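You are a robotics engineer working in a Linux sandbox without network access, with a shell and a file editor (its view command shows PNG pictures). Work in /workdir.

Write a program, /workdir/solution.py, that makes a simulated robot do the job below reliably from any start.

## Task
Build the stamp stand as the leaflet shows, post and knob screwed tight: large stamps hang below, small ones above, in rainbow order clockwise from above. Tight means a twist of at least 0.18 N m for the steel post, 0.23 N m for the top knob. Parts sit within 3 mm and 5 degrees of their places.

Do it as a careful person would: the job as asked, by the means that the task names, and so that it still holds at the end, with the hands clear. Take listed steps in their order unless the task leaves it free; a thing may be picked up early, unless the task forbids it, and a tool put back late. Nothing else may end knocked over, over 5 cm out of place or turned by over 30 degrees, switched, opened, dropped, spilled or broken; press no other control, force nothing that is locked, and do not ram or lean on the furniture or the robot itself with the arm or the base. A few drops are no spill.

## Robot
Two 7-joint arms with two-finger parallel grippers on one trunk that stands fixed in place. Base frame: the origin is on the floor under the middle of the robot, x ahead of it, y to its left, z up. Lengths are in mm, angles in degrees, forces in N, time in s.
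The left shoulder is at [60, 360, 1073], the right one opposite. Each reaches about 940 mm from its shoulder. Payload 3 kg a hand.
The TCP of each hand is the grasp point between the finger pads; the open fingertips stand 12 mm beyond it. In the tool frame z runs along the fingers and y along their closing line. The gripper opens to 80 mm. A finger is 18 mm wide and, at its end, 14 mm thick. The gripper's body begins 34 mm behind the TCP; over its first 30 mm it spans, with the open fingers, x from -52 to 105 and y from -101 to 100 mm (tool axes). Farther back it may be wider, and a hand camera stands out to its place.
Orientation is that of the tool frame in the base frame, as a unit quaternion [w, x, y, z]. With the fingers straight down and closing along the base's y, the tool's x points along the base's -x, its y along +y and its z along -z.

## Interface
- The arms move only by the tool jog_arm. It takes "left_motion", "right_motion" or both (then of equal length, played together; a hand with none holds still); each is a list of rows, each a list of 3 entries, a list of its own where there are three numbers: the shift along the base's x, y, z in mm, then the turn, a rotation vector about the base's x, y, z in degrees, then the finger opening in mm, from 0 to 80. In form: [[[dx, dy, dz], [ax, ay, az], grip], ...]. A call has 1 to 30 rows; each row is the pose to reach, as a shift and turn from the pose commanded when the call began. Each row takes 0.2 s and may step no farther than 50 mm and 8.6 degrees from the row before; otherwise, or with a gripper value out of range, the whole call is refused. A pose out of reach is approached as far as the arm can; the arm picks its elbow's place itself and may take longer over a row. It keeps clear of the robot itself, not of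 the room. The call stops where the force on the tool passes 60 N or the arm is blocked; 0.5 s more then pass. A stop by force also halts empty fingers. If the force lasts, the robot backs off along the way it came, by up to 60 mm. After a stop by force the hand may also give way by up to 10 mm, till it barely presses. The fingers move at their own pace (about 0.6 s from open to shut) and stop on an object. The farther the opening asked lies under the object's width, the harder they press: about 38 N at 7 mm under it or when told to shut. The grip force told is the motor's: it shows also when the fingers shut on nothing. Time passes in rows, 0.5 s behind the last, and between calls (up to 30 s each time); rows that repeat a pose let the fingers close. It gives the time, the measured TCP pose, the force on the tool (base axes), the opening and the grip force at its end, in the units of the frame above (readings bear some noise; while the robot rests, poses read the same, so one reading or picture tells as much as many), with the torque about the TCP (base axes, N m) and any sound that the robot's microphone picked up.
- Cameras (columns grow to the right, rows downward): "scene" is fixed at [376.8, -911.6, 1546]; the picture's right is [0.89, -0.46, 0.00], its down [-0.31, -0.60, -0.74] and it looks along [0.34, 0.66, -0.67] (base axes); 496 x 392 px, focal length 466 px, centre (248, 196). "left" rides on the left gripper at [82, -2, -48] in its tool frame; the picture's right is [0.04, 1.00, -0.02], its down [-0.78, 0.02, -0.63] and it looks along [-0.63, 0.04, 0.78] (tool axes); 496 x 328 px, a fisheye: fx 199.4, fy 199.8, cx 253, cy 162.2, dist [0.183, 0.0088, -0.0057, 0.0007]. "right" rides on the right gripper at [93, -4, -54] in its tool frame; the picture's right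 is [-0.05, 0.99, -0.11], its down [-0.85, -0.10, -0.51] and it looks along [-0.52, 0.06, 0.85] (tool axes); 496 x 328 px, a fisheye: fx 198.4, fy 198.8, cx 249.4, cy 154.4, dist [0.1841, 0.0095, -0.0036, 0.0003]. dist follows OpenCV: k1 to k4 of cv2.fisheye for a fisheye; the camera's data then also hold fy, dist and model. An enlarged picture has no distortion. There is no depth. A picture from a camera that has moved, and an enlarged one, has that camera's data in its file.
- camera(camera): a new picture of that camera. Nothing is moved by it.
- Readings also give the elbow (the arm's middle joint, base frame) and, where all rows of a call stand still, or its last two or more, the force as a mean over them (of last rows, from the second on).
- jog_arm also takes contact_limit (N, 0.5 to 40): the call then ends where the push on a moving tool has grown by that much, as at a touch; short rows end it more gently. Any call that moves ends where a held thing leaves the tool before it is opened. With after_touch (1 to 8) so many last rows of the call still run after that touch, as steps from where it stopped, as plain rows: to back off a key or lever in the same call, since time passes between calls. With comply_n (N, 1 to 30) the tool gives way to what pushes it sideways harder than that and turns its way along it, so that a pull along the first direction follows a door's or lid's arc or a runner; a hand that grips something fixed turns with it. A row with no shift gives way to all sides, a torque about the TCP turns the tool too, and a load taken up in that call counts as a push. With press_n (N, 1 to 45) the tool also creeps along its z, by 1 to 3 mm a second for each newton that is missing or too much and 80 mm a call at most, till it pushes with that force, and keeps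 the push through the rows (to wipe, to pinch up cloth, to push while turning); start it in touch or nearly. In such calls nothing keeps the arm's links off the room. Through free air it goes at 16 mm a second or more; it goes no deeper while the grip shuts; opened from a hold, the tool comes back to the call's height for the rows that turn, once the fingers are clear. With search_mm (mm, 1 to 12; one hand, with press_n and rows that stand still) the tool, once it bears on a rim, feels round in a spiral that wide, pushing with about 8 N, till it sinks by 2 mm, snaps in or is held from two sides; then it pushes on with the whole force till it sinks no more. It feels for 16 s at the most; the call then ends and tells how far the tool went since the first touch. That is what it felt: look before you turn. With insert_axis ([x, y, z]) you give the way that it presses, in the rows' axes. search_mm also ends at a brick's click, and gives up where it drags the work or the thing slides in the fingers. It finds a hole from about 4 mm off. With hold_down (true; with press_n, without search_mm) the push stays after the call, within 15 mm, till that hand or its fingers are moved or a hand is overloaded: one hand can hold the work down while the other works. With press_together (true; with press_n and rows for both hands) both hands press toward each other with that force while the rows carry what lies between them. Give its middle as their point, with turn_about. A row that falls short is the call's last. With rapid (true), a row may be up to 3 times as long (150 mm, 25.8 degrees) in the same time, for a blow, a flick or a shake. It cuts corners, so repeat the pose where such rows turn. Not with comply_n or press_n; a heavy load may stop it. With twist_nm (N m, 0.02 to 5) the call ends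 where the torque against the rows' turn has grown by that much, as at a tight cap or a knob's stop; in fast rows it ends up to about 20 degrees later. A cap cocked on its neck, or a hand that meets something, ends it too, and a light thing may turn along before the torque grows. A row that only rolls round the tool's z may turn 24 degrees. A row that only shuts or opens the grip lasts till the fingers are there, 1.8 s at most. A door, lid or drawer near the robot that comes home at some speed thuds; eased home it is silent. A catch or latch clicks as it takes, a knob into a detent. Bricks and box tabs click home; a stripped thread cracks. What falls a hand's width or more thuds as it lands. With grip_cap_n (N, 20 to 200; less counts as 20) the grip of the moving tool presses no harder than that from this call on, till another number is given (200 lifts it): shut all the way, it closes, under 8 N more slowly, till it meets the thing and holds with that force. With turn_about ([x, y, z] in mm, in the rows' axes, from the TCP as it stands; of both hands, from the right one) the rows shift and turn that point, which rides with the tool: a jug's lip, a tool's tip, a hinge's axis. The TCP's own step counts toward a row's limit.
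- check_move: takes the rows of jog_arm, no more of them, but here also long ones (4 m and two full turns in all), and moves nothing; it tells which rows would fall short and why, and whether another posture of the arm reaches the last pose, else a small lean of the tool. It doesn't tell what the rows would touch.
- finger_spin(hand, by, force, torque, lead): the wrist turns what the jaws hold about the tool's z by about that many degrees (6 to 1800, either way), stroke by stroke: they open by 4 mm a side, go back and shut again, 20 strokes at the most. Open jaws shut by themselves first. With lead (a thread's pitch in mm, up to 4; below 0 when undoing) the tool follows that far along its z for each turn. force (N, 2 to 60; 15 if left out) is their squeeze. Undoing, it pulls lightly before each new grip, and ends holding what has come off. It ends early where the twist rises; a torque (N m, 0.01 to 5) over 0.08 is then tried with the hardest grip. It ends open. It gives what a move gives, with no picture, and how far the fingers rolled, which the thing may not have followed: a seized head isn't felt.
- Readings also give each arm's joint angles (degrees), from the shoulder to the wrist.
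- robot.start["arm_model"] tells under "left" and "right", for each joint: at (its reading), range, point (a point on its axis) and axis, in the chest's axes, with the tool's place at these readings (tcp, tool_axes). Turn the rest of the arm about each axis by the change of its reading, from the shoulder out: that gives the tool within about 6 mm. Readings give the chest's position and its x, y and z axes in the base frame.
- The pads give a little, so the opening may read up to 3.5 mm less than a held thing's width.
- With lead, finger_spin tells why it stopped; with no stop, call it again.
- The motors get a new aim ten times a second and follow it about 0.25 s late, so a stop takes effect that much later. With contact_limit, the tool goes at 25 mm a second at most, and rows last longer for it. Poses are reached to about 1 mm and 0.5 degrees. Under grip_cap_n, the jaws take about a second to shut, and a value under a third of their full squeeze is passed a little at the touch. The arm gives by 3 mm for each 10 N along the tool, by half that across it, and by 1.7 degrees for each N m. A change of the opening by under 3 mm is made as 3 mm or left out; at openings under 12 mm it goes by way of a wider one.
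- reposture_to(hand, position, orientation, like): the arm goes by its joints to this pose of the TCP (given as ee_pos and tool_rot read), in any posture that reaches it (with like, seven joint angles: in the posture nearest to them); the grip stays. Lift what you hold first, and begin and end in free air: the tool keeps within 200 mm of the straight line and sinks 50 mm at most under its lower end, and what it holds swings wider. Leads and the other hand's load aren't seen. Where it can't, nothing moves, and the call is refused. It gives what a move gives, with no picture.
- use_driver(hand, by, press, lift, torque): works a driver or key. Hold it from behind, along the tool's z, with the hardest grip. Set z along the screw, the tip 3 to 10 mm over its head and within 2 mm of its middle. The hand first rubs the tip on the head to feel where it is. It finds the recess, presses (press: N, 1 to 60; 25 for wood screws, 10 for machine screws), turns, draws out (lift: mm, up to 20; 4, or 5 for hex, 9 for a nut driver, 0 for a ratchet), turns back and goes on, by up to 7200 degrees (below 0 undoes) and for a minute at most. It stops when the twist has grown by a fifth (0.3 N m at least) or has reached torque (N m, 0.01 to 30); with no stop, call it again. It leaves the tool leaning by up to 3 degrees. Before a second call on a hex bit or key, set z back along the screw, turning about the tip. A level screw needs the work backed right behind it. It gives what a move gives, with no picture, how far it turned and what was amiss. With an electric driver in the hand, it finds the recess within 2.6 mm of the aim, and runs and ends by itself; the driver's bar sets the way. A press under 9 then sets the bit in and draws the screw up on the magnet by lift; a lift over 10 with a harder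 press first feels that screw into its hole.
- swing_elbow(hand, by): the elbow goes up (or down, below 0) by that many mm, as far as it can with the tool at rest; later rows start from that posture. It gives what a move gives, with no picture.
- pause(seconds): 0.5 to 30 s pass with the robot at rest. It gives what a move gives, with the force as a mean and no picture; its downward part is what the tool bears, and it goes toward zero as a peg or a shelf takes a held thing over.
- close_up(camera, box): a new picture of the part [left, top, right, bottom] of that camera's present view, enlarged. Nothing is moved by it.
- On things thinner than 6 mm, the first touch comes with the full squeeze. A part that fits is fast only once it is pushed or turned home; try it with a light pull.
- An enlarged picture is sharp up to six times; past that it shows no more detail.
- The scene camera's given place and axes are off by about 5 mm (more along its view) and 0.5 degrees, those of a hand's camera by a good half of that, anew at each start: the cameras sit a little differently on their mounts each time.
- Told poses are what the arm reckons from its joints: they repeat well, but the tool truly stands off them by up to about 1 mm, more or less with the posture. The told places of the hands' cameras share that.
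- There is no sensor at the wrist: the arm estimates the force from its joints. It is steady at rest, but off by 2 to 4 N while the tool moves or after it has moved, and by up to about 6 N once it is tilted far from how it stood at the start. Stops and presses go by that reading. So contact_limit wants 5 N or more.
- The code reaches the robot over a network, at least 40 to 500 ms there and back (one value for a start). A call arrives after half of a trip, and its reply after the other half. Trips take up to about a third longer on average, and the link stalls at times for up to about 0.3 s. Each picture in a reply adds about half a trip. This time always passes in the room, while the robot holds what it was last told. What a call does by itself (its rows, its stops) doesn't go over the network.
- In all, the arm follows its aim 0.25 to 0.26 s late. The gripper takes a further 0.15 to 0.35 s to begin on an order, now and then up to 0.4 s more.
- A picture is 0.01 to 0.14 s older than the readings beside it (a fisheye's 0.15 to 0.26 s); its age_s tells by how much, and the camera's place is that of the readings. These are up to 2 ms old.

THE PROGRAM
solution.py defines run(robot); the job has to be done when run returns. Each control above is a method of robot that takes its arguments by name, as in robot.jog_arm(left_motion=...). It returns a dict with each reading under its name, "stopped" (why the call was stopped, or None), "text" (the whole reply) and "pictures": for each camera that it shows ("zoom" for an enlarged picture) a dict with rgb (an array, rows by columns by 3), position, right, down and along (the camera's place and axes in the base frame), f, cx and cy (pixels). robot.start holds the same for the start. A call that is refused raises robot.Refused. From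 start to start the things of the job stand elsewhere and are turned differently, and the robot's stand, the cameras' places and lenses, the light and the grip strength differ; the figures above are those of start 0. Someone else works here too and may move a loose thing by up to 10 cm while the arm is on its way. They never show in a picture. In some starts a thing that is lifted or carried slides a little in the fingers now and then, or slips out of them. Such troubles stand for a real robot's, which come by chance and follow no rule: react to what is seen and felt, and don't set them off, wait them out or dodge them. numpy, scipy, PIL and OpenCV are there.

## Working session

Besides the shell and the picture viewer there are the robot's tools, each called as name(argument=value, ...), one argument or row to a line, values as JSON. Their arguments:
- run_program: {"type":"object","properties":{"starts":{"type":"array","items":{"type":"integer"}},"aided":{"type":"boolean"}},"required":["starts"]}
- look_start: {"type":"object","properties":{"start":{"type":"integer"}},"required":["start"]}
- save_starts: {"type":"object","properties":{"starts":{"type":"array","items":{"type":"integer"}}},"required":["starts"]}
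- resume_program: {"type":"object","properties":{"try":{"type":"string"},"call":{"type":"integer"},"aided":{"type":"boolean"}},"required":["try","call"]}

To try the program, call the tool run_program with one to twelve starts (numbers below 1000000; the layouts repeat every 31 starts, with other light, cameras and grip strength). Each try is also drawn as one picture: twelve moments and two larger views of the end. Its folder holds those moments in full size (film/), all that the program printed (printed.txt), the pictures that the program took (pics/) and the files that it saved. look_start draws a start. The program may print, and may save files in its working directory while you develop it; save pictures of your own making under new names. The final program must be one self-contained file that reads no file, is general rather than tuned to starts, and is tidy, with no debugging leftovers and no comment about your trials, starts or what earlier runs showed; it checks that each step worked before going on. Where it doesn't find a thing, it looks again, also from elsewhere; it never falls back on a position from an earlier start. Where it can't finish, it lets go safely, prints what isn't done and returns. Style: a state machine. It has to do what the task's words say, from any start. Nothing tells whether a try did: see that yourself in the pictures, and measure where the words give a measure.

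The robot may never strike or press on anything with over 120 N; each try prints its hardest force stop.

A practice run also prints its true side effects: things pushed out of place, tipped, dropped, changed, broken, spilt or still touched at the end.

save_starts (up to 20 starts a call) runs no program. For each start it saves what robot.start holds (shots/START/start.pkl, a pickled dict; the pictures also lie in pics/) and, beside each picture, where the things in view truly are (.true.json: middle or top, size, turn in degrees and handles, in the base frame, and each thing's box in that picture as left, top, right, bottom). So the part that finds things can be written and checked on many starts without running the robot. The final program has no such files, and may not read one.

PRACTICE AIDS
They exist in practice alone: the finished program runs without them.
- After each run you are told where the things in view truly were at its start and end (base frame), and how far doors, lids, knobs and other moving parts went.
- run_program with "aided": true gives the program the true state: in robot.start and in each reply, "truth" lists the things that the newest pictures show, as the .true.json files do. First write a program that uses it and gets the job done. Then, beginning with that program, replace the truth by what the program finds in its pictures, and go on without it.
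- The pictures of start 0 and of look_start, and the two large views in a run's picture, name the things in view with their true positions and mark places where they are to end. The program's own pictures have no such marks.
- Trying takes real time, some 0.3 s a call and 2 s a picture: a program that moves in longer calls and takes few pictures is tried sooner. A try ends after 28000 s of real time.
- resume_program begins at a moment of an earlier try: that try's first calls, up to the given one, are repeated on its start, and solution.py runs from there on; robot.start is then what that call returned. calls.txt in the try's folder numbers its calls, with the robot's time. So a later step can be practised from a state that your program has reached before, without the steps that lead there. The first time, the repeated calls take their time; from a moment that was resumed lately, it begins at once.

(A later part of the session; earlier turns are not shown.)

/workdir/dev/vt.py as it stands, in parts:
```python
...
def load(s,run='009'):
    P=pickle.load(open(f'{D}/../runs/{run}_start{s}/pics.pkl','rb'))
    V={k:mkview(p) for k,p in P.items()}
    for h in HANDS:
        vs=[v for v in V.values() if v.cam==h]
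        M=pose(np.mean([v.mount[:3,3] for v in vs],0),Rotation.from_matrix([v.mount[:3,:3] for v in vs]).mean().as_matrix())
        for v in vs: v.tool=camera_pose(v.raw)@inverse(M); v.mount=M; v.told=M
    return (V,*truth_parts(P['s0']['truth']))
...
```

```bash
cd /workdir && cat dev/b_vision.py && cat dev/vt.py && cat dev/base.py && cat solution.py
```

```text
# ---------------------------------------------------------------- pictures

HUE_BORDERS = (-45.0, 11.0, 37.5, 85.0, 185.0, 247.0, 315.0)
RING = heading(np.arange(0.0, 360.0, 7.5))
NO_PAINT = -1


def box_corners(low, high):
    return np.array(list(itertools.product(*zip(low, high))), float)


def finger_boxes(gap):
    """The fingers as boxes in the tool frame."""
    for side in (-1, 1):
        for half_width, inner, outer, back, front in ((9, 0, 14.5, -8, 12), (10, 8, 21, -17, -8), (10.5, 12, 27, -34, -17)):
            ys = sorted((side * (gap / 2 + inner), side * (gap / 2 + outer)))
            yield (-half_width, ys[0], back), (half_width, ys[1], front)


def camera_pose(picture):
    axes = np.column_stack([picture["right"], picture["down"], picture["along"]])
    return pose(picture["position"], Rotation.from_matrix(axes).as_matrix())


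def sample(image, pixels, nearest=False):
    """The image's values at pixel positions, which may have any shape."""
    flat = (pixels.reshape(-1, 2) - 0.5).astype(np.float32)
    grid = np.pad(flat, ((0, -len(flat) % 512), (0, 0))).reshape(-1, 512, 2)
    values = cv2.remap(image, grid, None, cv2.INTER_NEAREST if nearest else cv2.INTER_LINEAR,
                       borderMode=cv2.BORDER_REPLICATE)
    return values.reshape((-1,) + image.shape[2:])[:len(flat)].reshape(pixels.shape[:-1] + image.shape[2:])


class View:
    """An enlarged picture from a hand camera. `mount` is the camera's pose in the tool frame."""

    def __init__(self, picture, tool, mount, gap):
        self.tool, self.mount, self.gap = tool, mount, gap
        self.focal, self.middle = picture["f"], np.array([picture["cx"], picture["cy"]])
        self.rgb = cv2.GaussianBlur(np.asarray(picture["rgb"], np.float32), (0, 0), 0.6)
        self.size = np.array(self.rgb.shape[1::-1])
        self.rgb *= 150.0 / max(np.percentile(self.rgb.mean(2), 92), 70.0)
        hue, saturation, value = cv2.split(cv2.cvtColor(cv2.GaussianBlur(self.rgb, (0, 0), 0.7), cv2.COLOR_RGB2HSV))
        self.hue = wrap(hue - 135.0) + 135.0
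        self.saturation = saturation
        self.paint = np.clip(np.digitize(self.hue, HUE_BORDERS) - 1, 0, 5).astype(np.int16)
        least = np.array([0.58, 0.70, 0.68, 0.48, 0.45, 0.40])[self.paint]
        self.paint[(saturation < least) | (value < 28)] = NO_PAINT
        self.dark = (value < 88) & (self.paint == NO_PAINT) & (saturation * value < 22)
        self.free = self.unhidden_pixels()

    @property
    def T(self):
        return self.tool @ self.mount

    def project(self, points, T=None):
        local = apply(inverse(self.T if T is None else T), points)
        return self.middle + self.focal * local[..., :2] / np.maximum(local[..., 2:], 1.0)

    def rays(self, pixels):
        flat = (pixels - self.middle) / self.focal
        return np.concatenate([flat, np.ones_like(flat[..., :1])], -1) @ self.T[:3, :3].T

    def on_level(self, pixels, z):
        """Where the pixels' rays meet the level z."""
        rays, eye = self.rays(pixels), self.T[:3, 3]
        return eye + rays * (z - eye[2]) / np.minimum(rays[..., 2:], -0.02)

    def pixels_per_mm(self, point):
        return self.focal / np.maximum(apply(inverse(self.T), point)[..., 2], 1.0)

    def shows(self, pixels, border=3):
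        inside = ((pixels > border) & (pixels < self.size - border)).all(-1)
        return inside & (sample(self.free, pixels, nearest=True) > 0)

    def fill(self, mask, points, value):
        hull = cv2.convexHull(np.clip(self.project(points), -5000, 5000).astype(np.int32))
        cv2.fillConvexPoly(mask, hull, value)

    def unhidden_pixels(self):
        """The pixels that aren't taken up by the hand itself."""
        mask = np.ones(self.rgb.shape[:2], np.uint8)
        for low, high in (*finger_boxes(self.gap), ((-22, -100, -50), (22, 100, -34))):
            self.fill(mask, apply(self.tool, box_corners(np.subtract(low, 1.2), np.add(high, 1.2))), 0)
        return mask


# ---------------------------------------------------------------- outlines

def ray_entry(eye, rays, radius, low, high):
    """How far along each ray a cylinder round the z axis begins; infinite for a miss."""
    a = np.maximum((rays[:, :2] ** 2).sum(1), 1e-12)
    b = rays[:, :2] @ eye[:2]
    square = b * b - a * (eye[:2] @ eye[:2] - radius ** 2)
    root = np.sqrt(np.maximum(square, 0))
    ends = (np.array([[low], [high]]) - eye[2]) / np.where(abs(rays[:, 2]) < 1e-9, 1e-9, rays[:, 2])
    entry, leave = np.maximum((-b - root) / a, ends.min(0)), np.minimum((-b + root) / a, ends.max(0))
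    return np.where((square > 0) & (entry < leave) & (leave > 0), entry, np.inf)


def piece_outline(part, index, view):
    """Points in space along the outline of one piece, and its outward normals in the picture."""
    profile = SHAPES[part.kind][index][1]
    if "disc" in part.kind and index == 0:
        points, normals = disc_outline(profile[0][0])
        eye = apply(inverse(part.T), view.T[:3, 3]) / part.scale
        averted = ((eye - points) * normals).sum(1) < 0
        points = apply(part.T, (points + np.outer(averted == (eye[2] > 0), Z * PLATE)) * part.scale)
        pixels = view.project(points)
        along = view.project(points + np.cross(normals, Z) @ part.T[:3, :3].T) - pixels
        outward = view.project(points + normals @ part.T[:3, :3].T) - pixels
    else:
        cloud = apply(part.T, np.concatenate([RING * r + Z * h for r, h in profile]) * part.scale)
        flat = view.project(cloud)
        hull = cv2.convexHull(flat.astype(np.float32), returnPoints=False)[:, 0]
        hull = np.append(hull, hull[0])
        sides = np.diff(flat[hull], axis=0)
        run = np.append(0, np.cumsum(norm(sides)))
        count = int(np.clip(run[-1] / 4, 12, 20 + 1.5 * max(r for r, _ in profile) + profile[-1][1] - profile[0][1]))
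        marks = (np.arange(count) + 0.5) * run[-1] / count
        points = np.column_stack([np.interp(marks, run, cloud[hull, k]) for k in range(3)])
        along = sides[np.clip(np.searchsorted(run, marks) - 1, 0, len(sides) - 1)]
        outward = view.project(points) - flat.mean(0)
    normals = unit(along[:, ::-1] * [1, -1])
    return points, normals * np.sign((normals * outward).sum(1))[:, None]


class Outline:
    """The visible outline of a part in one view, as points that ride with the part."""

    def __init__(self, part, view, others=()):
        self.part, self.view = part, view
        pieces = [piece_outline(part, index, view) for index in range(len(SHAPES[part.kind]))]
        points, normals = (np.concatenate(columns) for columns in zip(*pieces))
        owner = np.repeat(np.arange(len(pieces)), [len(p) for p, _ in pieces])
        material = np.array([m for m, _ in SHAPES[part.kind]])[owner]
        pixels = view.project(points)
        depth = view.focal / view.pixels_per_mm(points)
        keep = view.shows(pixels) & (depth > 20)
        rays, eye = view.rays(pixels + normals), view.T[:3, 3]
        for other in (part, *(o for o in others if o is not part and overlap_in_view(part, o, eye))):
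            local_eye, local_rays = apply(inverse(other.T), eye), rays @ other.T[:3, :3]
            for index, (stuff, *size) in enumerate(other.cylinders()):
                entry = ray_entry(local_eye, local_rays, *size)
                alike = (material == stuff) & (stuff != "paint" or other.colour == part.colour)
                hidden = (entry < depth) | (np.isfinite(entry) & alike)
                keep &= ~hidden | ((owner == index) & (other is part))
        self.share = keep.mean()
        self.local = apply(inverse(part.T), points[keep]) / part.scale
        self.normals, self.material, self.owner = normals[keep], material[keep], owner[keep]
        self.edges, self.found = pixels[keep], np.zeros(keep.sum(), bool)

    def points(self):
        return apply(self.part.T, self.local * self.part.scale)

    def strength(self, pixels):
        """How much each pixel (last axes: outline point, xy) looks like the edge expected there."""
        view, normals = self.view, self.normals
        sideways = normals[:, ::-1] * [1, -1]
        inner, outer = (sum(sample(view.rgb, pixels + side * normals + k * sideways) for k in (-1.2, 0, 1.2)) / 3
                        for side in (-0.9, 0.9))
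        step = norm(outer - inner)
        black, paint = self.material == "black", self.material == "paint"
        step[..., black] = ((outer - inner).sum(-1) / np.sqrt(3) * (inner.mean(-1) < 115))[..., black]
        if paint.any():
            colour = RAINBOW.index(self.part.colour)
            within, beyond = (sample(view.paint, pixels + side * normals, nearest=True) == colour for side in (-2.5, 2.5))
            step[..., paint] *= (within & ~beyond)[..., paint]
        return np.maximum(step, 0)

    def find_edges(self, reach):
        """Looks for the picture's edge within `reach` mm of each outline point."""
        if not len(self.local):
            return
        reach = np.clip(reach * self.view.pixels_per_mm(self.part.centre), 2.0, 30.0)
        offsets = np.arange(-np.ceil(reach) - 0.5, np.ceil(reach) + 0.6, 0.5)
        pixels = self.view.project(self.points())
        strength = self.strength(pixels + offsets[:, None, None] * self.normals)
        before, here, after = strength[:-2], strength[1:-1], strength[2:]
        peaks = (here >= before) & (here > after) & (here > 7)
        rating = peaks * np.sqrt(here) * np.exp(-0.5 * (offsets[1:-1, None] / reach) ** 2)
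        best = rating.argmax(0), np.arange(len(pixels))
        bend = np.minimum(before[best] - 2 * here[best] + after[best], -1e-6)
        offset = offsets[1:-1][best[0]] + np.clip(0.25 * (before[best] - after[best]) / bend, -0.25, 0.25)
        self.edges, self.found = pixels + offset[:, None] * self.normals, peaks[best]

    def misses(self, points=None, camera=None):
        """The distances, in pixels, from the outline to the edges that were found."""
        pixels = self.view.project(self.points() if points is None else points, camera)
        return ((pixels - self.edges) * self.normals).sum(1)[self.found]

    def hits(self):
        """For each outline point, whether the picture has its edge right there."""
        hits = self.found.copy()
        hits[self.found] = abs(self.misses()) < max(1.0, 0.6 * self.view.pixels_per_mm(self.part.centre))
        return hits


def overlap_in_view(a, b, eye):
    spread = sum(np.degrees(np.arcsin(min(1.0, np.hypot(p.radius, p.height / 2) / norm(p.centre - eye)))) for p in (a, b))
    return angle_between(a.centre - eye, b.centre - eye) < spread


def robust_step(misses, spreads, tolerance, so_far):
    """The change of parameters that best removes the misses; `spreads` weigh against large changes."""
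    base = misses(np.zeros(len(spreads)))
    slopes = np.column_stack([(misses(0.01 * e) - base) / 0.01 for e in np.eye(len(spreads))])
    prior, change = np.diag(1 / np.square(spreads)), np.zeros(len(spreads))
    for width in (3 * tolerance, 2 * tolerance, tolerance, tolerance, tolerance):
        weighted = slopes.T / (1 + ((base + slopes @ change) / width) ** 2) ** 2
        change = -np.linalg.solve(weighted @ slopes + prior, weighted @ base + prior @ so_far)
    return change


def slide(direction):
    return np.r_[direction, 0, 0, 0, 0]


def pivot(axis):
    return np.r_[0, 0, 0, axis, 0]


GROW = np.r_[0, 0, 0, 0, 0, 0, 0.01]
ON_DESK = (slide(X), slide(Y))


def fit(parts, views, freedoms=ON_DESK, others=(), reach=4.0):
    """Moves the parts, as one body and in the given ways, onto their edges in the views.

    Returns the share of the visible outline that the pictures bear out, or 0 if little is visible.
    """
    freedoms, total = np.array(freedoms), np.zeros(len(freedoms))
    for span in [r for r in (reach, reach * 0.7, reach * 0.45, reach * 0.25) if r > 1.2] + [1.2, 0.8]:
        outlines = [Outline(part, view, (*parts, *others)) for part in parts for view in views]
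        outlines = [o for o in outlines if len(o.local) > 5]
        if sum(o.share for o in outlines) < 0.2:
            parts[0].score = 0.0
            return 0.0
        for outline in outlines:
            outline.find_edges(span)
        if not len(freedoms):
            break
        centre, base = parts[0].centre, parts[0].origin

        def moved(points, change):
            step = change @ freedoms
            return (base + (points - base) * (1 + step[6]) - centre) @ turn(step[3:6]).T + centre + step[:3]

        tolerance = max(0.6, 0.3 * span * np.mean([o.view.pixels_per_mm(centre) for o in outlines]))
        change = robust_step(lambda c: np.concatenate([o.misses(moved(o.points(), c)) for o in outlines]),
                             np.full(len(freedoms), 5.0), tolerance, total)
        total += change
        step = change @ freedoms
        for part in parts:
            part.T = pose(moved(part.origin, change), turn(step[3:6]) @ part.T[:3, :3])
            part.scale *= 1 + step[6]
    parts[0].score = float(np.concatenate([o.hits() for o in outlines]).mean())
    return parts[0].score


def fit_mount(part, views, others):
    """Fits a camera's place on its hand, together with the part that all the views show."""
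    freedoms = np.array([slide(X), slide(Y), slide(Z), pivot(Z) * ("disc" in part.kind), GROW])
    spreads, total = np.r_[[10.0] * 5, [3.0] * 3, [0.3] * 3], np.zeros(11)
    for span in (9.0, 7.0, 5.0, 3.0, 2.0, 1.2, 0.8, 0.8):
        outlines = [Outline(part, view, others) for view in views]
        for outline in outlines:
            outline.find_edges(span)

        def changed(change):
            step = change[:5] @ freedoms
            return (turned(shifted(part.T, step[:3]), step[3:6]), part.scale * (1 + step[6]),
                    turned(shifted(views[0].mount, change[5:8]), change[8:]))

        def misses(change):
            T, scale, mount = changed(change)
            return np.concatenate([o.misses(apply(T, o.local * scale), o.view.tool @ mount) for o in outlines])

        change = robust_step(misses, spreads, max(0.8, 0.6 * span), total)
        total += change
        part.T, part.scale, mount = changed(change)
        for view in views:
            view.mount = mount
    return float(np.concatenate([o.hits() for o in outlines]).mean())
import pickle,glob,os,sys
from PIL import Image
D=os.path.dirname(os.path.abspath(__file__))
for f in ('a_shapes','b_vision','c_find'):
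    if os.path.exists(f'{D}/{f}.py'): exec(compile(open(f'{D}/{f}.py').read(),f,'exec'))
np.set_printoptions(precision=2,suppress=True,linewidth=170)
STARTS=[0,1,6,7,8,10,11,14]
def mkview(p):
    t,R,gap,_=p['poses'][p['cam']]; tool=pose(t,R)
    v=View(p,tool,inverse(tool)@camera_pose(p),gap); v.cam=p['cam']; v.raw=p
    return v
def truth_parts(T):
    s=np.mean([T['large slotted disc']['size'][0]/168,T['stamp stand foot']['size'][0]/136,T['small slotted disc']['size'][0]/140])
    z0=np.mean([t['centre'][2]-h*s/2 for n,t in T.items() for k,h in (('foot',110),('disc',16),('red',72)) if k in n]+[T['stamp stand foot']['foot_top_z'][0]])
    P={}
    for n,t in T.items():
        w=n.split(); kind={'foot':'foot','post':'post','disc':w[0]+' disc','stamp':w[0]+' stamp','knob':'knob'}[w[-1]]
        p=Part(kind,pose([*t['centre'][:2],z0+(12*s if kind=='post' else 0)],turn(Z*t['yaw'])),s,w[1] if w[-1]=='stamp' else None); P[str(p)]=p
    return P,s,z0
def load(s,run='009'):
    P=pickle.load(open(f'{D}/../runs/{run}_start{s}/pics.pkl','rb'))
    V={k:mkview(p) for k,p in P.items()}
    for h in HANDS:
        vs=[v for v in V.values() if v.cam==h]
        M=pose(np.mean([v.mount[:3,3] for v in vs],0),Rotation.from_matrix([v.mount[:3,:3] for v in vs]).mean().as_matrix())
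        for v in vs: v.tool=camera_pose(v.raw)@inverse(M); v.mount=M; v.told=M
    return (V,*truth_parts(P['s0']['truth']))
def draw(v,parts,others=(),k=2,crop=None,span=1.5):
    im=cv2.resize(np.clip(v.rgb*1.4,0,255).astype('uint8'),None,fx=k,fy=k,interpolation=cv2.INTER_CUBIC)
    for p in parts:
        o=Outline(p,v,[*parts,*others])
        if not len(o.local): continue
        o.find_edges(span)
        for u,hit in zip(v.project(o.points()),o.hits()):
            cv2.circle(im,tuple(int(x) for x in (u*k-0.5)*16),16,(0,255,0) if hit else (255,0,255),-1,cv2.LINE_AA,4)
    if crop:
        c=v.project(parts[0].centre)*k; im=cv2.getRectSubPix(im,(crop,crop),tuple(map(float,np.round(c))))
    return im[::-1,::-1]
def show(ims,cols,out='/tmp/m.png'):
    ims=list(ims)
    while len(ims)%cols: ims.append(ims[0]*0)
    Image.fromarray(np.vstack([np.hstack(ims[i:i+cols]) for i in range(0,len(ims),cols)])).save(out)
def calib(V,P,verbose=False,yawoff=30):
    out={}
    for h in HANDS:
        n={'stamp stand foot':'foot','large slotted disc':'large disc','small slotted disc':'small disc'}[V[f'cal_{h}0'].raw['target']]
        far={'foot':'far_f_'+h,'large disc':'far_ld','small disc':'far_sd'}[n]
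        vs=[V[f'cal_{h}{i}'] for i in range(4)]+[V[far]]
        p=P[n].at(turned(P[n].T,Z*yawoff))
        sc=fit_mount(p,vs,[q for q in P.values() if q is not P[n]])
        for v in V.values():
            if v.cam==h: v.mount=vs[0].mount; v.free=v.unhidden_pixels()
        if verbose:
            res=[]
            for v in vs:
                q=p.at(p.T); fit([q],[v],(slide(X),slide(Y),slide(Z)),reach=2); res.append(norm(q.origin-p.origin))
            print(h,n,'score %.2f'%sc,'err',p.origin-P[n].origin,'s %.4f'%(p.scale/P[n].scale),'mount',vs[0].mount[:3,3]-vs[0].told[:3,3],turn_vector(vs[0].mount[:3,:3]@vs[0].told[:3,:3].T),'res',np.array(res))
        out[h]=(p,vs)
    return out
import numpy as np, pickle, cv2
from PIL import Image
from scipy.spatial.transform import Rotation as Rot
A=lambda *a: np.array(a,float)
DOWN=np.diag([-1.,1.,-1.])
def rz(a): return Rot.from_euler('z',a,degrees=True).as_matrix()
def ry(a): return Rot.from_euler('y',a,degrees=True).as_matrix()
def rx(a): return Rot.from_euler('x',a,degrees=True).as_matrix()
def tool(yaw,tilt=0): return rz(yaw)@ry(-tilt)@DOWN
def rvec(R): return Rot.from_matrix(R).as_rotvec(degrees=True)
def quat(R):
    q=Rot.from_matrix(R).as_quat(); return [float(q[3]),*map(float,q[:3])]
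class Bot:
    def __init__(s,robot):
        s.r=robot; s.st=dict(robot.start); s.pics={}; s.log=open('log.txt','w'); s.T={}; s.upd(robot.start)
    def upd(s,r):
        s.st.update(r)
        for t in r.get('truth') or []: s.T[t['name']]=t
        return r
    def call(s,name,**kw):
        r=getattr(s.r,name)(**kw)
        print('##',name,{k:(v if 'motion' not in k else (len(v),np.round(v[-1][0],1).tolist(),np.round(v[-1][1],1).tolist(),v[-1][2])) for k,v in kw.items()},file=s.log)
        h=kw.get('hand') or ('left' if 'left_motion' in kw else 'right')
        if name not in('check_move','pause'): s.c.pop(h,None)
        o='right' if h=='left' else 'left'
        print('   ',' | '.join(l.replace(h+'_','') for l in r['text'].split('\n') if not l.startswith(('chest',o+'_',h+'_elbow',h+'_tool_rot',h+' joints allow'))),file=s.log,flush=True)
        return s.upd(r)
    def note(s,*a): print('>>',*a,file=s.log,flush=True)
    def tr(s,*ns):
        for n in ns:
            t=s.T.get(n)
            if t: s.note(n,t['centre'],'yaw',t['yaw'],'tilt',t['tilt'],t['foot_top_z'],{k:v for k,v in t.items() if k not in('name','centre','yaw','tilt','foot_top_z','size')})
    def p(s,h): return np.array(s.st[h+'_ee_pos'],float)
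    def R(s,h):
        q=s.st[h+'_tool_rot']; return Rot.from_quat([*q[1:],q[0]]).as_matrix()
    def gap(s,h): return s.st[h+'_finger_gap']
    g={'left':80.,'right':80.}
    def jog(s,h,rows,**kw):
        rows=[[list(map(float,a)),list(map(float,b)),float(c)] for a,b,c in rows]
        s.g[h]=rows[-1][2]
        p,R=s.cmd(h)
        r=s.call('jog_arm',**{h+'_motion':rows},**kw)
        if not r['stopped'] and not({'press_n','comply_n'}&set(kw)): s.c[h]=(p+rows[-1][0],Rot.from_rotvec(rows[-1][1],degrees=True).as_matrix()@R)
        return r
    c={}
    def cmd(s,h): return s.c.get(h) or (s.p(h),s.R(h))
    def go(s,h,p=None,R=None,g=None,step=35,astep=7.5,**kw):
        d=np.zeros(3) if p is None else np.array(p)-s.cmd(h)[0]
        w=np.zeros(3) if R is None else rvec(R@s.cmd(h)[1].T)
        g=s.g[h] if g is None else g
        n=int(max(1,np.ceil(np.linalg.norm(d)/step),np.ceil(np.linalg.norm(w)/astep)))
        n=min(n,30)
        return s.jog(h,[(d*(i+1)/n,w*(i+1)/n,g) for i in range(n)],**kw)
    def by(s,h,d,**kw): return s.go(h,s.cmd(h)[0]+np.array(d),**kw)
    def grip(s,h,g,**kw): return s.jog(h,[((0,0,0),(0,0,0),g)]*2,**kw)
    def keep(s,name,p,cam):
        p=dict(p); p['cam']=cam
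        p['poses']={h:(s.p(h),s.R(h),s.gap(h),s.st[h+'_joint angles']) for h in('left','right')}
        s.pics[name]=p; Image.fromarray(p['rgb']).save(name+'.png')
        return p
    def cam(s,cam,name):
        return s.keep(name,s.upd(s.r.camera(camera=cam))['pictures'][cam],cam)
    def zoom(s,cam,box,name):
        return s.keep(name,s.upd(s.r.close_up(camera=cam,box=[float(b) for b in box]))['pictures']['zoom'],cam)
    def scene(s,c,half,name):
        if not hasattr(s,'sc'): s.sc=s.r.start['pictures'].get('scene') or s.cam('scene','sc')
        sc=s.sc; d=np.array(c)-sc['position']
        z=d@sc['along']; u=sc['cx']+sc['f']*(d@sc['right'])/z; v=sc['cy']+sc['f']*(d@sc['down'])/z
        h=min(195,max(33,half*sc['f']/z)); w=h*496/392
        u=np.clip(u,w,496-w);v=np.clip(v,h,392-h)
        return s.zoom('scene',[u-w,v-h,u+w,v+h],name)
def project(p,X):
    d=np.asarray(X,float)-p['position']
    x,y,z=d@p['right'],d@p['down'],d@p['along']
    if p.get('model')=='fisheye':
        r=np.hypot(x,y)+1e-12; t=np.arctan2(r,z); k=p['dist']; t2=t*t
        m=t*(1+t2*(k[0]+t2*(k[1]+t2*(k[2]+t2*k[3]))))/r
    else: m=1/z
    return np.stack([p['cx']+p['f']*x*m,p['cy']+p.get('fy',p['f'])*y*m],-1)
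import numpy as np, pickle, cv2
from PIL import Image
from scipy.spatial.transform import Rotation as Rot
A=lambda *a: np.array(a,float)
DOWN=np.diag([-1.,1.,-1.])
def rz(a): return Rot.from_euler('z',a,degrees=True).as_matrix()
def ry(a): return Rot.from_euler('y',a,degrees=True).as_matrix()
def rx(a): return Rot.from_euler('x',a,degrees=True).as_matrix()
def tool(yaw,tilt=0): return rz(yaw)@ry(-tilt)@DOWN
def rvec(R): return Rot.from_matrix(R).as_rotvec(degrees=True)
def quat(R):
    q=Rot.from_matrix(R).as_quat(); return [float(q[3]),*map(float,q[:3])]
class Bot:
    def __init__(s,robot):
        s.r=robot; s.st=dict(robot.start); s.pics={}; s.log=open('log.txt','w'); s.T={}; s.upd(robot.start)
    def upd(s,r):
        s.st.update(r)
        for t in r.get('truth') or []: s.T[t['name']]=t
        return r
    def call(s,name,**kw):
        r=getattr(s.r,name)(**kw)
        print('##',name,{k:(v if 'motion' not in k else (len(v),np.round(v[-1][0],1).tolist(),np.round(v[-1][1],1).tolist(),v[-1][2])) for k,v in kw.items()},file=s.log)
        h=kw.get('hand') or ('left' if 'left_motion' in kw else 'right')
        if name not in('check_move','pause'): s.c.pop(h,None)
        o='right' if h=='left' else 'left'
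        print('   ',' | '.join(l.replace(h+'_','') for l in r['text'].split('\n') if not l.startswith(('chest',o+'_',h+'_elbow',h+'_tool_rot',h+' joints allow'))),file=s.log,flush=True)
        return s.upd(r)
    def note(s,*a): print('>>',*a,file=s.log,flush=True)
    def tr(s,*ns):
        for n in ns:
            t=s.T.get(n)
            if t: s.note(n,t['centre'],'yaw',t['yaw'],'tilt',t['tilt'],t['foot_top_z'],{k:v for k,v in t.items() if k not in('name','centre','yaw','tilt','foot_top_z','size')})
    def p(s,h): return np.array(s.st[h+'_ee_pos'],float)
    def R(s,h):
        q=s.st[h+'_tool_rot']; return Rot.from_quat([*q[1:],q[0]]).as_matrix()
    def gap(s,h): return s.st[h+'_finger_gap']
    g={'left':80.,'right':80.}
    def jog(s,h,rows,**kw):
        rows=[[list(map(float,a)),list(map(float,b)),float(c)] for a,b,c in rows]
        s.g[h]=rows[-1][2]
        p,R=s.cmd(h)
        r=s.call('jog_arm',**{h+'_motion':rows},**kw)
        if not r['stopped'] and not({'press_n','comply_n'}&set(kw)): s.c[h]=(p+rows[-1][0],Rot.from_rotvec(rows[-1][1],degrees=True).as_matrix()@R)
        return r
    c={}
    def cmd(s,h): return s.c.get(h) or (s.p(h),s.R(h))
    def go(s,h,p=None,R=None,g=None,step=35,astep=7.5,**kw):
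        d=np.zeros(3) if p is None else np.array(p)-s.cmd(h)[0]
        w=np.zeros(3) if R is None else rvec(R@s.cmd(h)[1].T)
        g=s.g[h] if g is None else g
        n=int(max(1,np.ceil(np.linalg.norm(d)/step),np.ceil(np.linalg.norm(w)/astep)))
        n=min(n,30)
        return s.jog(h,[(d*(i+1)/n,w*(i+1)/n,g) for i in range(n)],**kw)
    def by(s,h,d,**kw): return s.go(h,s.cmd(h)[0]+np.array(d),**kw)
    def grip(s,h,g,**kw): return s.jog(h,[((0,0,0),(0,0,0),g)]*2,**kw)
    def keep(s,name,p,cam):
        p=dict(p); p['cam']=cam
        p['poses']={h:(s.p(h),s.R(h),s.gap(h),s.st[h+'_joint angles']) for h in('left','right')}
        s.pics[name]=p; Image.fromarray(p['rgb']).save(name+'.png')
        return p
    def cam(s,cam,name):
        return s.keep(name,s.upd(s.r.camera(camera=cam))['pictures'][cam],cam)
    def zoom(s,cam,box,name):
        return s.keep(name,s.upd(s.r.close_up(camera=cam,box=[float(b) for b in box]))['pictures']['zoom'],cam)
    def scene(s,c,half,name):
        if not hasattr(s,'sc'): s.sc=s.r.start['pictures'].get('scene') or s.cam('scene','sc')
        sc=s.sc; d=np.array(c)-sc['position']
        z=d@sc['along']; u=sc['cx']+sc['f']*(d@sc['right'])/z; v=sc['cy']+sc['f']*(d@sc['down'])/z
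        h=min(195,max(33,half*sc['f']/z)); w=h*496/392
        u=np.clip(u,w,496-w);v=np.clip(v,h,392-h)
        return s.zoom('scene',[u-w,v-h,u+w,v+h],name)
def project(p,X):
    d=np.asarray(X,float)-p['position']
    x,y,z=d@p['right'],d@p['down'],d@p['along']
    if p.get('model')=='fisheye':
        r=np.hypot(x,y)+1e-12; t=np.arctan2(r,z); k=p['dist']; t2=t*t
        m=t*(1+t2*(k[0]+t2*(k[1]+t2*(k[2]+t2*k[3]))))/r
    else: m=1/z
    return np.stack([p['cx']+p['f']*x*m,p['cy']+p.get('fy',p['f'])*y*m],-1)
F,LD,PO,SD='stamp stand foot','large slotted disc','steel post','small slotted disc'
SH={'left':A(60,360,1073),'right':A(60,-360,1073)}
def run(robot):
    b=Bot(robot); T=dict(b.T)
    z0=T[F]['foot_top_z'][0]
    yaw={'left':0,'right':0}; tl={'left':0,'right':0}
    def mv(h,p,y=0,t=0):
        p0,R0=b.cmd(h); d=np.array(p)-p0
        n=int(max(2,np.ceil(np.linalg.norm(d)/45),np.ceil(np.hypot(y-yaw[h],t-tl[h])/7.8)))
        b.jog(h,[(d*k/n,rvec(tool(yaw[h]+(y-yaw[h])*k/n,tl[h]+(t-tl[h])*k/n)@R0.T),80) for k in range(1,n+1)])
        yaw[h]=y;tl[h]=t
    def look(h,c,r,name):
        p=dict(robot.start['pictures'][h]); q=robot.start[h+'_tool_rot']; R0=Rot.from_quat([*q[1:],q[0]]).as_matrix(); M=b.R(h)@R0.T
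        p['position']=b.p(h)+M@(p['position']-robot.start[h+'_ee_pos'])
        for k in('right','down','along'): p[k]=M@p[k]
        v=c-p['position']; v/=np.linalg.norm(v); e1=np.cross(p['down'],v); e1/=np.linalg.norm(e1); e2=np.cross(v,e1)
        u=project(p,[c+r*e for e in(e1,-e1,e2,-e2)])
        box=np.r_[u.min(0),u.max(0)]; box=np.clip(box,0,[496,328,496,328])
        try:
            z=b.zoom(h,box,name); z['truth']=dict(b.T); z['box']=box; z['aim']=(c,r)
        except robot.Refused as e: b.note(name,e)
    def wide(h,n):
        z=b.zoom(h,[95,0,405,260],n); z['truth']=dict(b.T)
    P=lambda n,z=0:A(*b.T[n]['centre'][:2],z0+z)
    try:
        mv('right',[470,-520,1090]); mv('left',[520,-20,1090]); wide('right','s0'); wide('left','s2')
        look('right',P(SD),100,'far_sd'); look('left',P(F,30),100,'far_f_left');  look('left',P(LD),110,'far_ld'); look('left',P(PO,60),80,'far_po')
        mv('left',[500,250,1090]); mv('right',[520,-250,1090]); wide('right','s1'); wide('left','s3')
        look('right',P(F,30),100,'far_f_right')
        for h,ns in (('right',(F,SD)),('left',(LD,))):
            n=min(ns,key=lambda n:np.linalg.norm(P(n)-SH[h])); d=P(n)-SH[h]; az=np.degrees(np.arctan2(d[1],d[0])); sg=1 if h=='right' else -1
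            H=150 if n==F else 120
            mv(h,P(n,260),az-sg*80)
            for i,(y,t) in enumerate([(-80,0),(0,20),(100,0),(180,-25)]):
                mv(h,P(n,H)-rz(az)@A(abs(t)*1.5,0,0),az+sg*y,t); look(h,P(n,10),105,f'cal_{h}{i}'); b.pics[f'cal_{h}{i}']['target']=n
            mv(h,P(n,260),az)
            if h=='right':
                st=sorted([n for n in T if n.endswith('stamp')],key=lambda n:np.linalg.norm(P(n)-A(600,-350,z0)))[:2]
                for i,n in enumerate(st):
                    mv(h,P(n,135),30*i,0); look(h,P(n,35),90,f'st{i}')
                mv(h,[450,-500,1090])
            else:
                mv(h,P(PO,160)-A(30,0,0),az); look(h,P(PO,70),65,'po')
                mv(h,P(F,160)-A(10,0,0),-30); look(h,P(F,30),95,'fo')
    finally: pickle.dump(b.pics,open('pics.pkl','wb'))
```

```bash
cd /workdir && cat dev/t3.py dev/t4.py && cat tr.py mont.py && ls shots/0 shots/0/pics && python3 -c "
import json
d=json.load(open([__import__('glob').glob('shots/0/pics/*scene*.true.json')][0][0]))
print(json.dumps(d)[:3000])"; nproc; free -g
```

```text
from vt import *
sys.path.insert(0,'..'); from tr import truth
from scipy.optimize import least_squares
obs=[]
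for s in STARTS:
    V,P,sc,z0=load(s); o=calib(V,P)
    for n,ks in (('foot',['fo','far_f_left','far_f_right']),('post',['po','far_po'])):
        for k in ks: obs.append((P[n].at(P[n].T),V[k],[q for q in P.values() if q is not P[n]]))
    for k in('st0','st1'):
        v=V[k]
        for p in P.values():
            if p.colour and v.shows(v.project(p.centre)[None],50)[0]: obs.append((p.at(p.T),v,[q for q in P.values() if q is not p]))
for s in (1,2,4):
    P,sc,z0=truth_parts(truth(s))
    for k,p in pickle.load(open(f'../runs/003_start{s}/zooms.pkl','rb')).items():
        v=View(p,pose([0,0,5000]),inverse(pose([0,0,5000]))@camera_pose(p),80); v.free[:]=1
        ps=[q for q in P.values() if v.shows(v.project(q.centre)[None],50)[0]]
        ols=[Outline(q,v,list(P.values())) for q in ps]
        g=np.array(list(itertools.product(np.arange(-60,61,1.5),repeat=2)))
        e=sum(np.minimum(o.strength(v.project(o.points())+g[:,None]),20).sum(1) for o in ols if len(o.local))
        v.middle=v.middle+g[e.argmax()]
        for q in ps:
            if 'disc' not in q.kind: obs.append((q.at(q.T),v,[x for x in P.values() if x is not q]))
def shapes(x):
    d=dict(zip(names,x)); g=type('g',(),d)
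    st=lambda r:[("wood",[(r-g.b0,0),(r,g.b1),(r,g.b2),(r-1.5,g.b3),(5,g.b4)]),("paint",cylinder(g.nr,g.b4,g.hu)),("paint",[(g.hr-1.5,g.hu),(g.hr,g.h1),(g.hr,g.h2),(g.h3,72)])]
    stud=("steel",[(g.sr,g.sh),(g.sr,g.s1),(g.s2,110)])
    return {'large stamp':st(18),'small stamp':st(12),'foot':[("black",[(68-g.f0,0),(68,1.5),(68,g.f1),(66,g.f2),(14,16)]),("black",cylinder(g.cr,16,g.sh)),stud],
      'post':[("steel",cylinder(g.pr,0,g.p1)),("steel",cylinder(g.ps,g.p1,g.p2)),("steel",cylinder(g.pr,g.p2,g.psh)),stud]}
x0=dict(b0=1.2,b1=3,b2=12,b3=14,b4=18,nr=4.25,hu=50,hr=11,h1=51.5,h2=69.5,h3=9,sr=3.9,sh=82,s1=109,s2=3,f0=.5,f1=7,f2=9,cr=11,pr=12.3,p1=16,ps=9,p2=60,psh=82)
names=list(x0); x=np.array(list(x0.values()),float); xi=x.copy()
for it in range(4):
    SHAPES.update(shapes(x)); data=[]
    for p,v,oth in obs:
        sc=fit([p],[v],(slide(v.T[:3,0]),slide(v.T[:3,1])),oth,reach=4 if it==0 else 1)
        o=Outline(p,v,oth)
        if o.share>.3 and sc>.3:
            o.find_edges(1.5 if it<2 else 1); data.append(o)
    def res(x):
        S=shapes(x); out=[]
        for o in data:
            r=np.zeros(len(o.local))
            for i,(m,prof) in enumerate(S[o.part.kind]):
                fl=o.view.project(apply(o.part.T,np.concatenate([RING*a+Z*b for a,b in prof])*o.part.scale)); k=o.owner==i
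                r[k]=(fl@o.normals[k].T).max(0)-(o.edges[k]*o.normals[k]).sum(1)
            r=r[o.found]/o.view.pixels_per_mm(o.part.centre); N=o.normals[o.found]
            out.append(r-N@np.linalg.lstsq(N,r,rcond=None)[0])
        return np.r_[np.concatenate(out),(x-xi)*.1]
    r=least_squares(res,x,loss='cauchy',f_scale=.3,max_nfev=6,diff_step=1e-3); x=r.x
    print(len(data),np.median(abs(r.fun)),{k:round(float(np.median([o.part.score for o in data if o.part.kind==k])),2) for k in shapes(x)})
print({n:round(float(a),2) for n,a in zip(names,x)})
from vt import *
# leaflet and knob geometry, colour statistics
col={}
ims=[]
for s in STARTS:
    V,P,sc,z0=load(s); o=calib(V,P)
    for k in ('s0','s1','s2','st0','st1'):
        v=V[k]
        for p in P.values():
            if not p.colour: continue
            ol=Outline(p,v,list(P.values()))
            if ol.share<.45: continue
            u=v.project(ol.points())-ol.normals*2.5*v.pixels_per_mm(p.centre)
            for nm,m in ((p.colour,ol.owner==2),('wood',ol.owner==0)):
                if m.sum()>8: col.setdefault(nm,[]).append([np.median(sample(a,u[m],True)) for a in (v.hue,v.saturation,v.rgb.max(2))]+[np.percentile(sample(v.saturation,u[m],True),15)])
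        u=v.project(P['foot'].origin+heading(np.arange(120,300,10.))*110); u=u[v.shows(u)]
        if len(u)>8: col.setdefault('table',[]).append([np.median(sample(a,u,True)) for a in (v.hue,v.saturation,v.rgb.max(2))]+[0])
    if s in (0,8):
        v=V['s2']; f=P['foot'].origin
        gx,gy=np.meshgrid(np.arange(400,-260,-1.2),np.arange(400,-400,-1.2),indexing='ij')
        im=0
        G=f+np.stack([gx,gy,gx*0],-1)
        im=np.clip(sample(v.rgb,v.project(G))*1.4,0,255).astype('uint8')
        ims.append(im)
for k,a in col.items():
    a=np.array(a); print(k,len(a),*[np.percentile(a[:,i],[0,5,50,95,100]) for i in range(4)])
# leaflet corners from scene zooms
p=json=None
import json
for run,s in (('002_start5',5),):
    j=json.load(open(f'../runs/{run}/pics/001_zoom.json')); print(j)
import json,numpy as np
def truth(s):
    T={}
    for c in ['scene','right','left']:
        for t in json.load(open(f'/workdir/shots/{s}/pics/000_{c}.true.json'))['things']: T[t['name']]=t
    return T
import sys
from PIL import Image
def mont(files,cols,out,scale=1):
    ims=[Image.open(f).convert('RGB') for f in files]
    W=max(i.width for i in ims);H=max(i.height for i in ims)
    rows=(len(ims)+cols-1)//cols
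    im=Image.new('RGB',(W*cols,H*rows))
    for j,i in enumerate(ims): im.paste(i,((j%cols)*W,(j//cols)*H))
    if scale!=1: im=im.resize((int(im.width*scale),int(im.height*scale)),Image.LANCZOS)
    im.save(out)
if __name__=='__main__':
    mont(sys.argv[4:],int(sys.argv[2]),sys.argv[1],float(sys.argv[3]))
shots/0:
pics
start.pkl

shots/0/pics:
000_left.json
000_left.png
000_left.true.json
000_right.json
000_right.png
000_right.true.json
000_scene.json
000_scene.png
000_scene.true.json
{"time_s": 0.0, "things": [{"name": "stamp stand foot", "centre": [663.0, -42.0, 806.0], "size": [130.0, 130.0, 105.0], "yaw": -103.0, "tilt": 0, "foot_top_z": [753.0, 858.0], "box": [170, 156, 218, 205]}, {"name": "large slotted disc", "centre": [552.0, 104.0, 761.0], "size": [160.0, 159.0, 15.0], "yaw": -56.0, "tilt": 0, "foot_top_z": [753.0, 768.0], "box": [105, 160, 130, 189]}, {"name": "large red stamp", "centre": [522.0, -48.0, 787.0], "size": [34.0, 34.0, 69.0], "yaw": -106.0, "tilt": 0, "foot_top_z": [753.0, 822.0], "box": [134, 201, 141, 212]}, {"name": "large orange stamp", "centre": [764.0, -322.0, 787.0], "size": [34.0, 34.0, 69.0], "yaw": -53.0, "tilt": 0, "foot_top_z": [753.0, 822.0], "box": [274, 224, 289, 253]}, {"name": "large yellow stamp", "centre": [678.0, -327.0, 787.0], "size": [34.0, 34.0, 69.0], "yaw": 82.0, "tilt": 0, "foot_top_z": [753.0, 822.0], "box": [241, 238, 257, 268]}, {"name": "large green stamp", "centre": [587.0, -311.0, 787.0], "size": [34.0, 34.0, 69.0], "yaw": 92.0, "tilt": 0, "foot_top_z": [753.0, 822.0], "box": [200, 248, 216, 279]}, {"name": "large blue stamp", "centre": [911.0, -284.0, 787.0], "size": [34.0, 34.0, 69.0], "yaw": -138.0, "tilt": 0, "foot_top_z": [753.0, 822.0], "box": [319, 193, 334, 221]}, {"name": "large purple stamp", "centre":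 [689.0, -191.0, 787.0], "size": [34.0, 34.0, 69.0], "yaw": 121.0, "tilt": 0, "foot_top_z": [753.0, 822.0], "box": [220, 198, 234, 227]}, {"name": "small slotted disc", "centre": [772.0, -549.0, 761.0], "size": [133.0, 132.0, 15.0], "yaw": 142.0, "tilt": 0, "foot_top_z": [753.0, 768.0], "box": [309, 295, 379, 355]}, {"name": "small red stamp", "centre": [721.0, -406.0, 787.0], "size": [23.0, 23.0, 69.0], "yaw": 118.0, "tilt": 0, "foot_top_z": [753.0, 822.0], "box": [279, 257, 291, 285]}, {"name": "small orange stamp", "centre": [696.0, -245.0, 787.0], "size": [23.0, 23.0, 69.0], "yaw": 12.0, "tilt": 0, "foot_top_z": [753.0, 822.0], "box": [234, 212, 245, 239]}, {"name": "small yellow stamp", "centre": [577.0, -195.0, 787.0], "size": [23.0, 23.0, 69.0], "yaw": -62.0, "tilt": 0, "foot_top_z": [753.0, 822.0], "box": [176, 215, 189, 242]}, {"name": "small green stamp", "centre": [633.0, -233.0, 787.0], "size": [23.0, 23.0, 69.0], "yaw": -23.0, "tilt": 0, "foot_top_z": [753.0, 822.0], "box": [206, 218, 218, 245]}, {"name": "small blue stamp", "centre": [598.0, -447.0, 787.0], "size": [23.0, 23.0, 69.0], "yaw": 61.0, "tilt": 0, "foot_top_z": [753.0, 822.0], "box": [234, 294, 247, 324]}, {"name": "small purple stamp", "centre": [677.0, -435.0, 787.0], "size": [23.0, 23.0, 69.0], "yaw": -94.0, "tilt": 0, "foot_top_z": [753.0, 822.0], "box": [267, 274, 279, 303]}, {"name": "steel post", "centre": [682.0, 143.0, 817.0], "size": [24.0, 24.0, 105.0], "yaw": 39.0, "tilt": 0, "foot_top_z": [765.0, 869.0], "box": [167, 114, 179, 148]}]}
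2
               total        used        free      shared  buff/cache   available
Mem:               3           0           3           0           0           3
Swap:              0           0           0
```

View /workdir/start0/pics/000_scene.png

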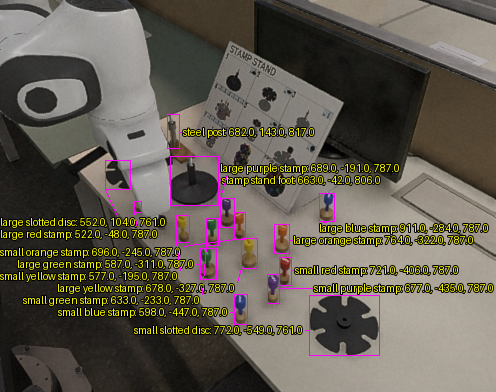

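```bash
cd /workdir && python3 mont.py /tmp/m.png 4 0.75 runs/009_start0/s{0,1,2,3}.png runs/009_start8/s{0,1,2,3}.png runs/009_start10/s{0,1,2,3}.png
```

```text
(no output)
```

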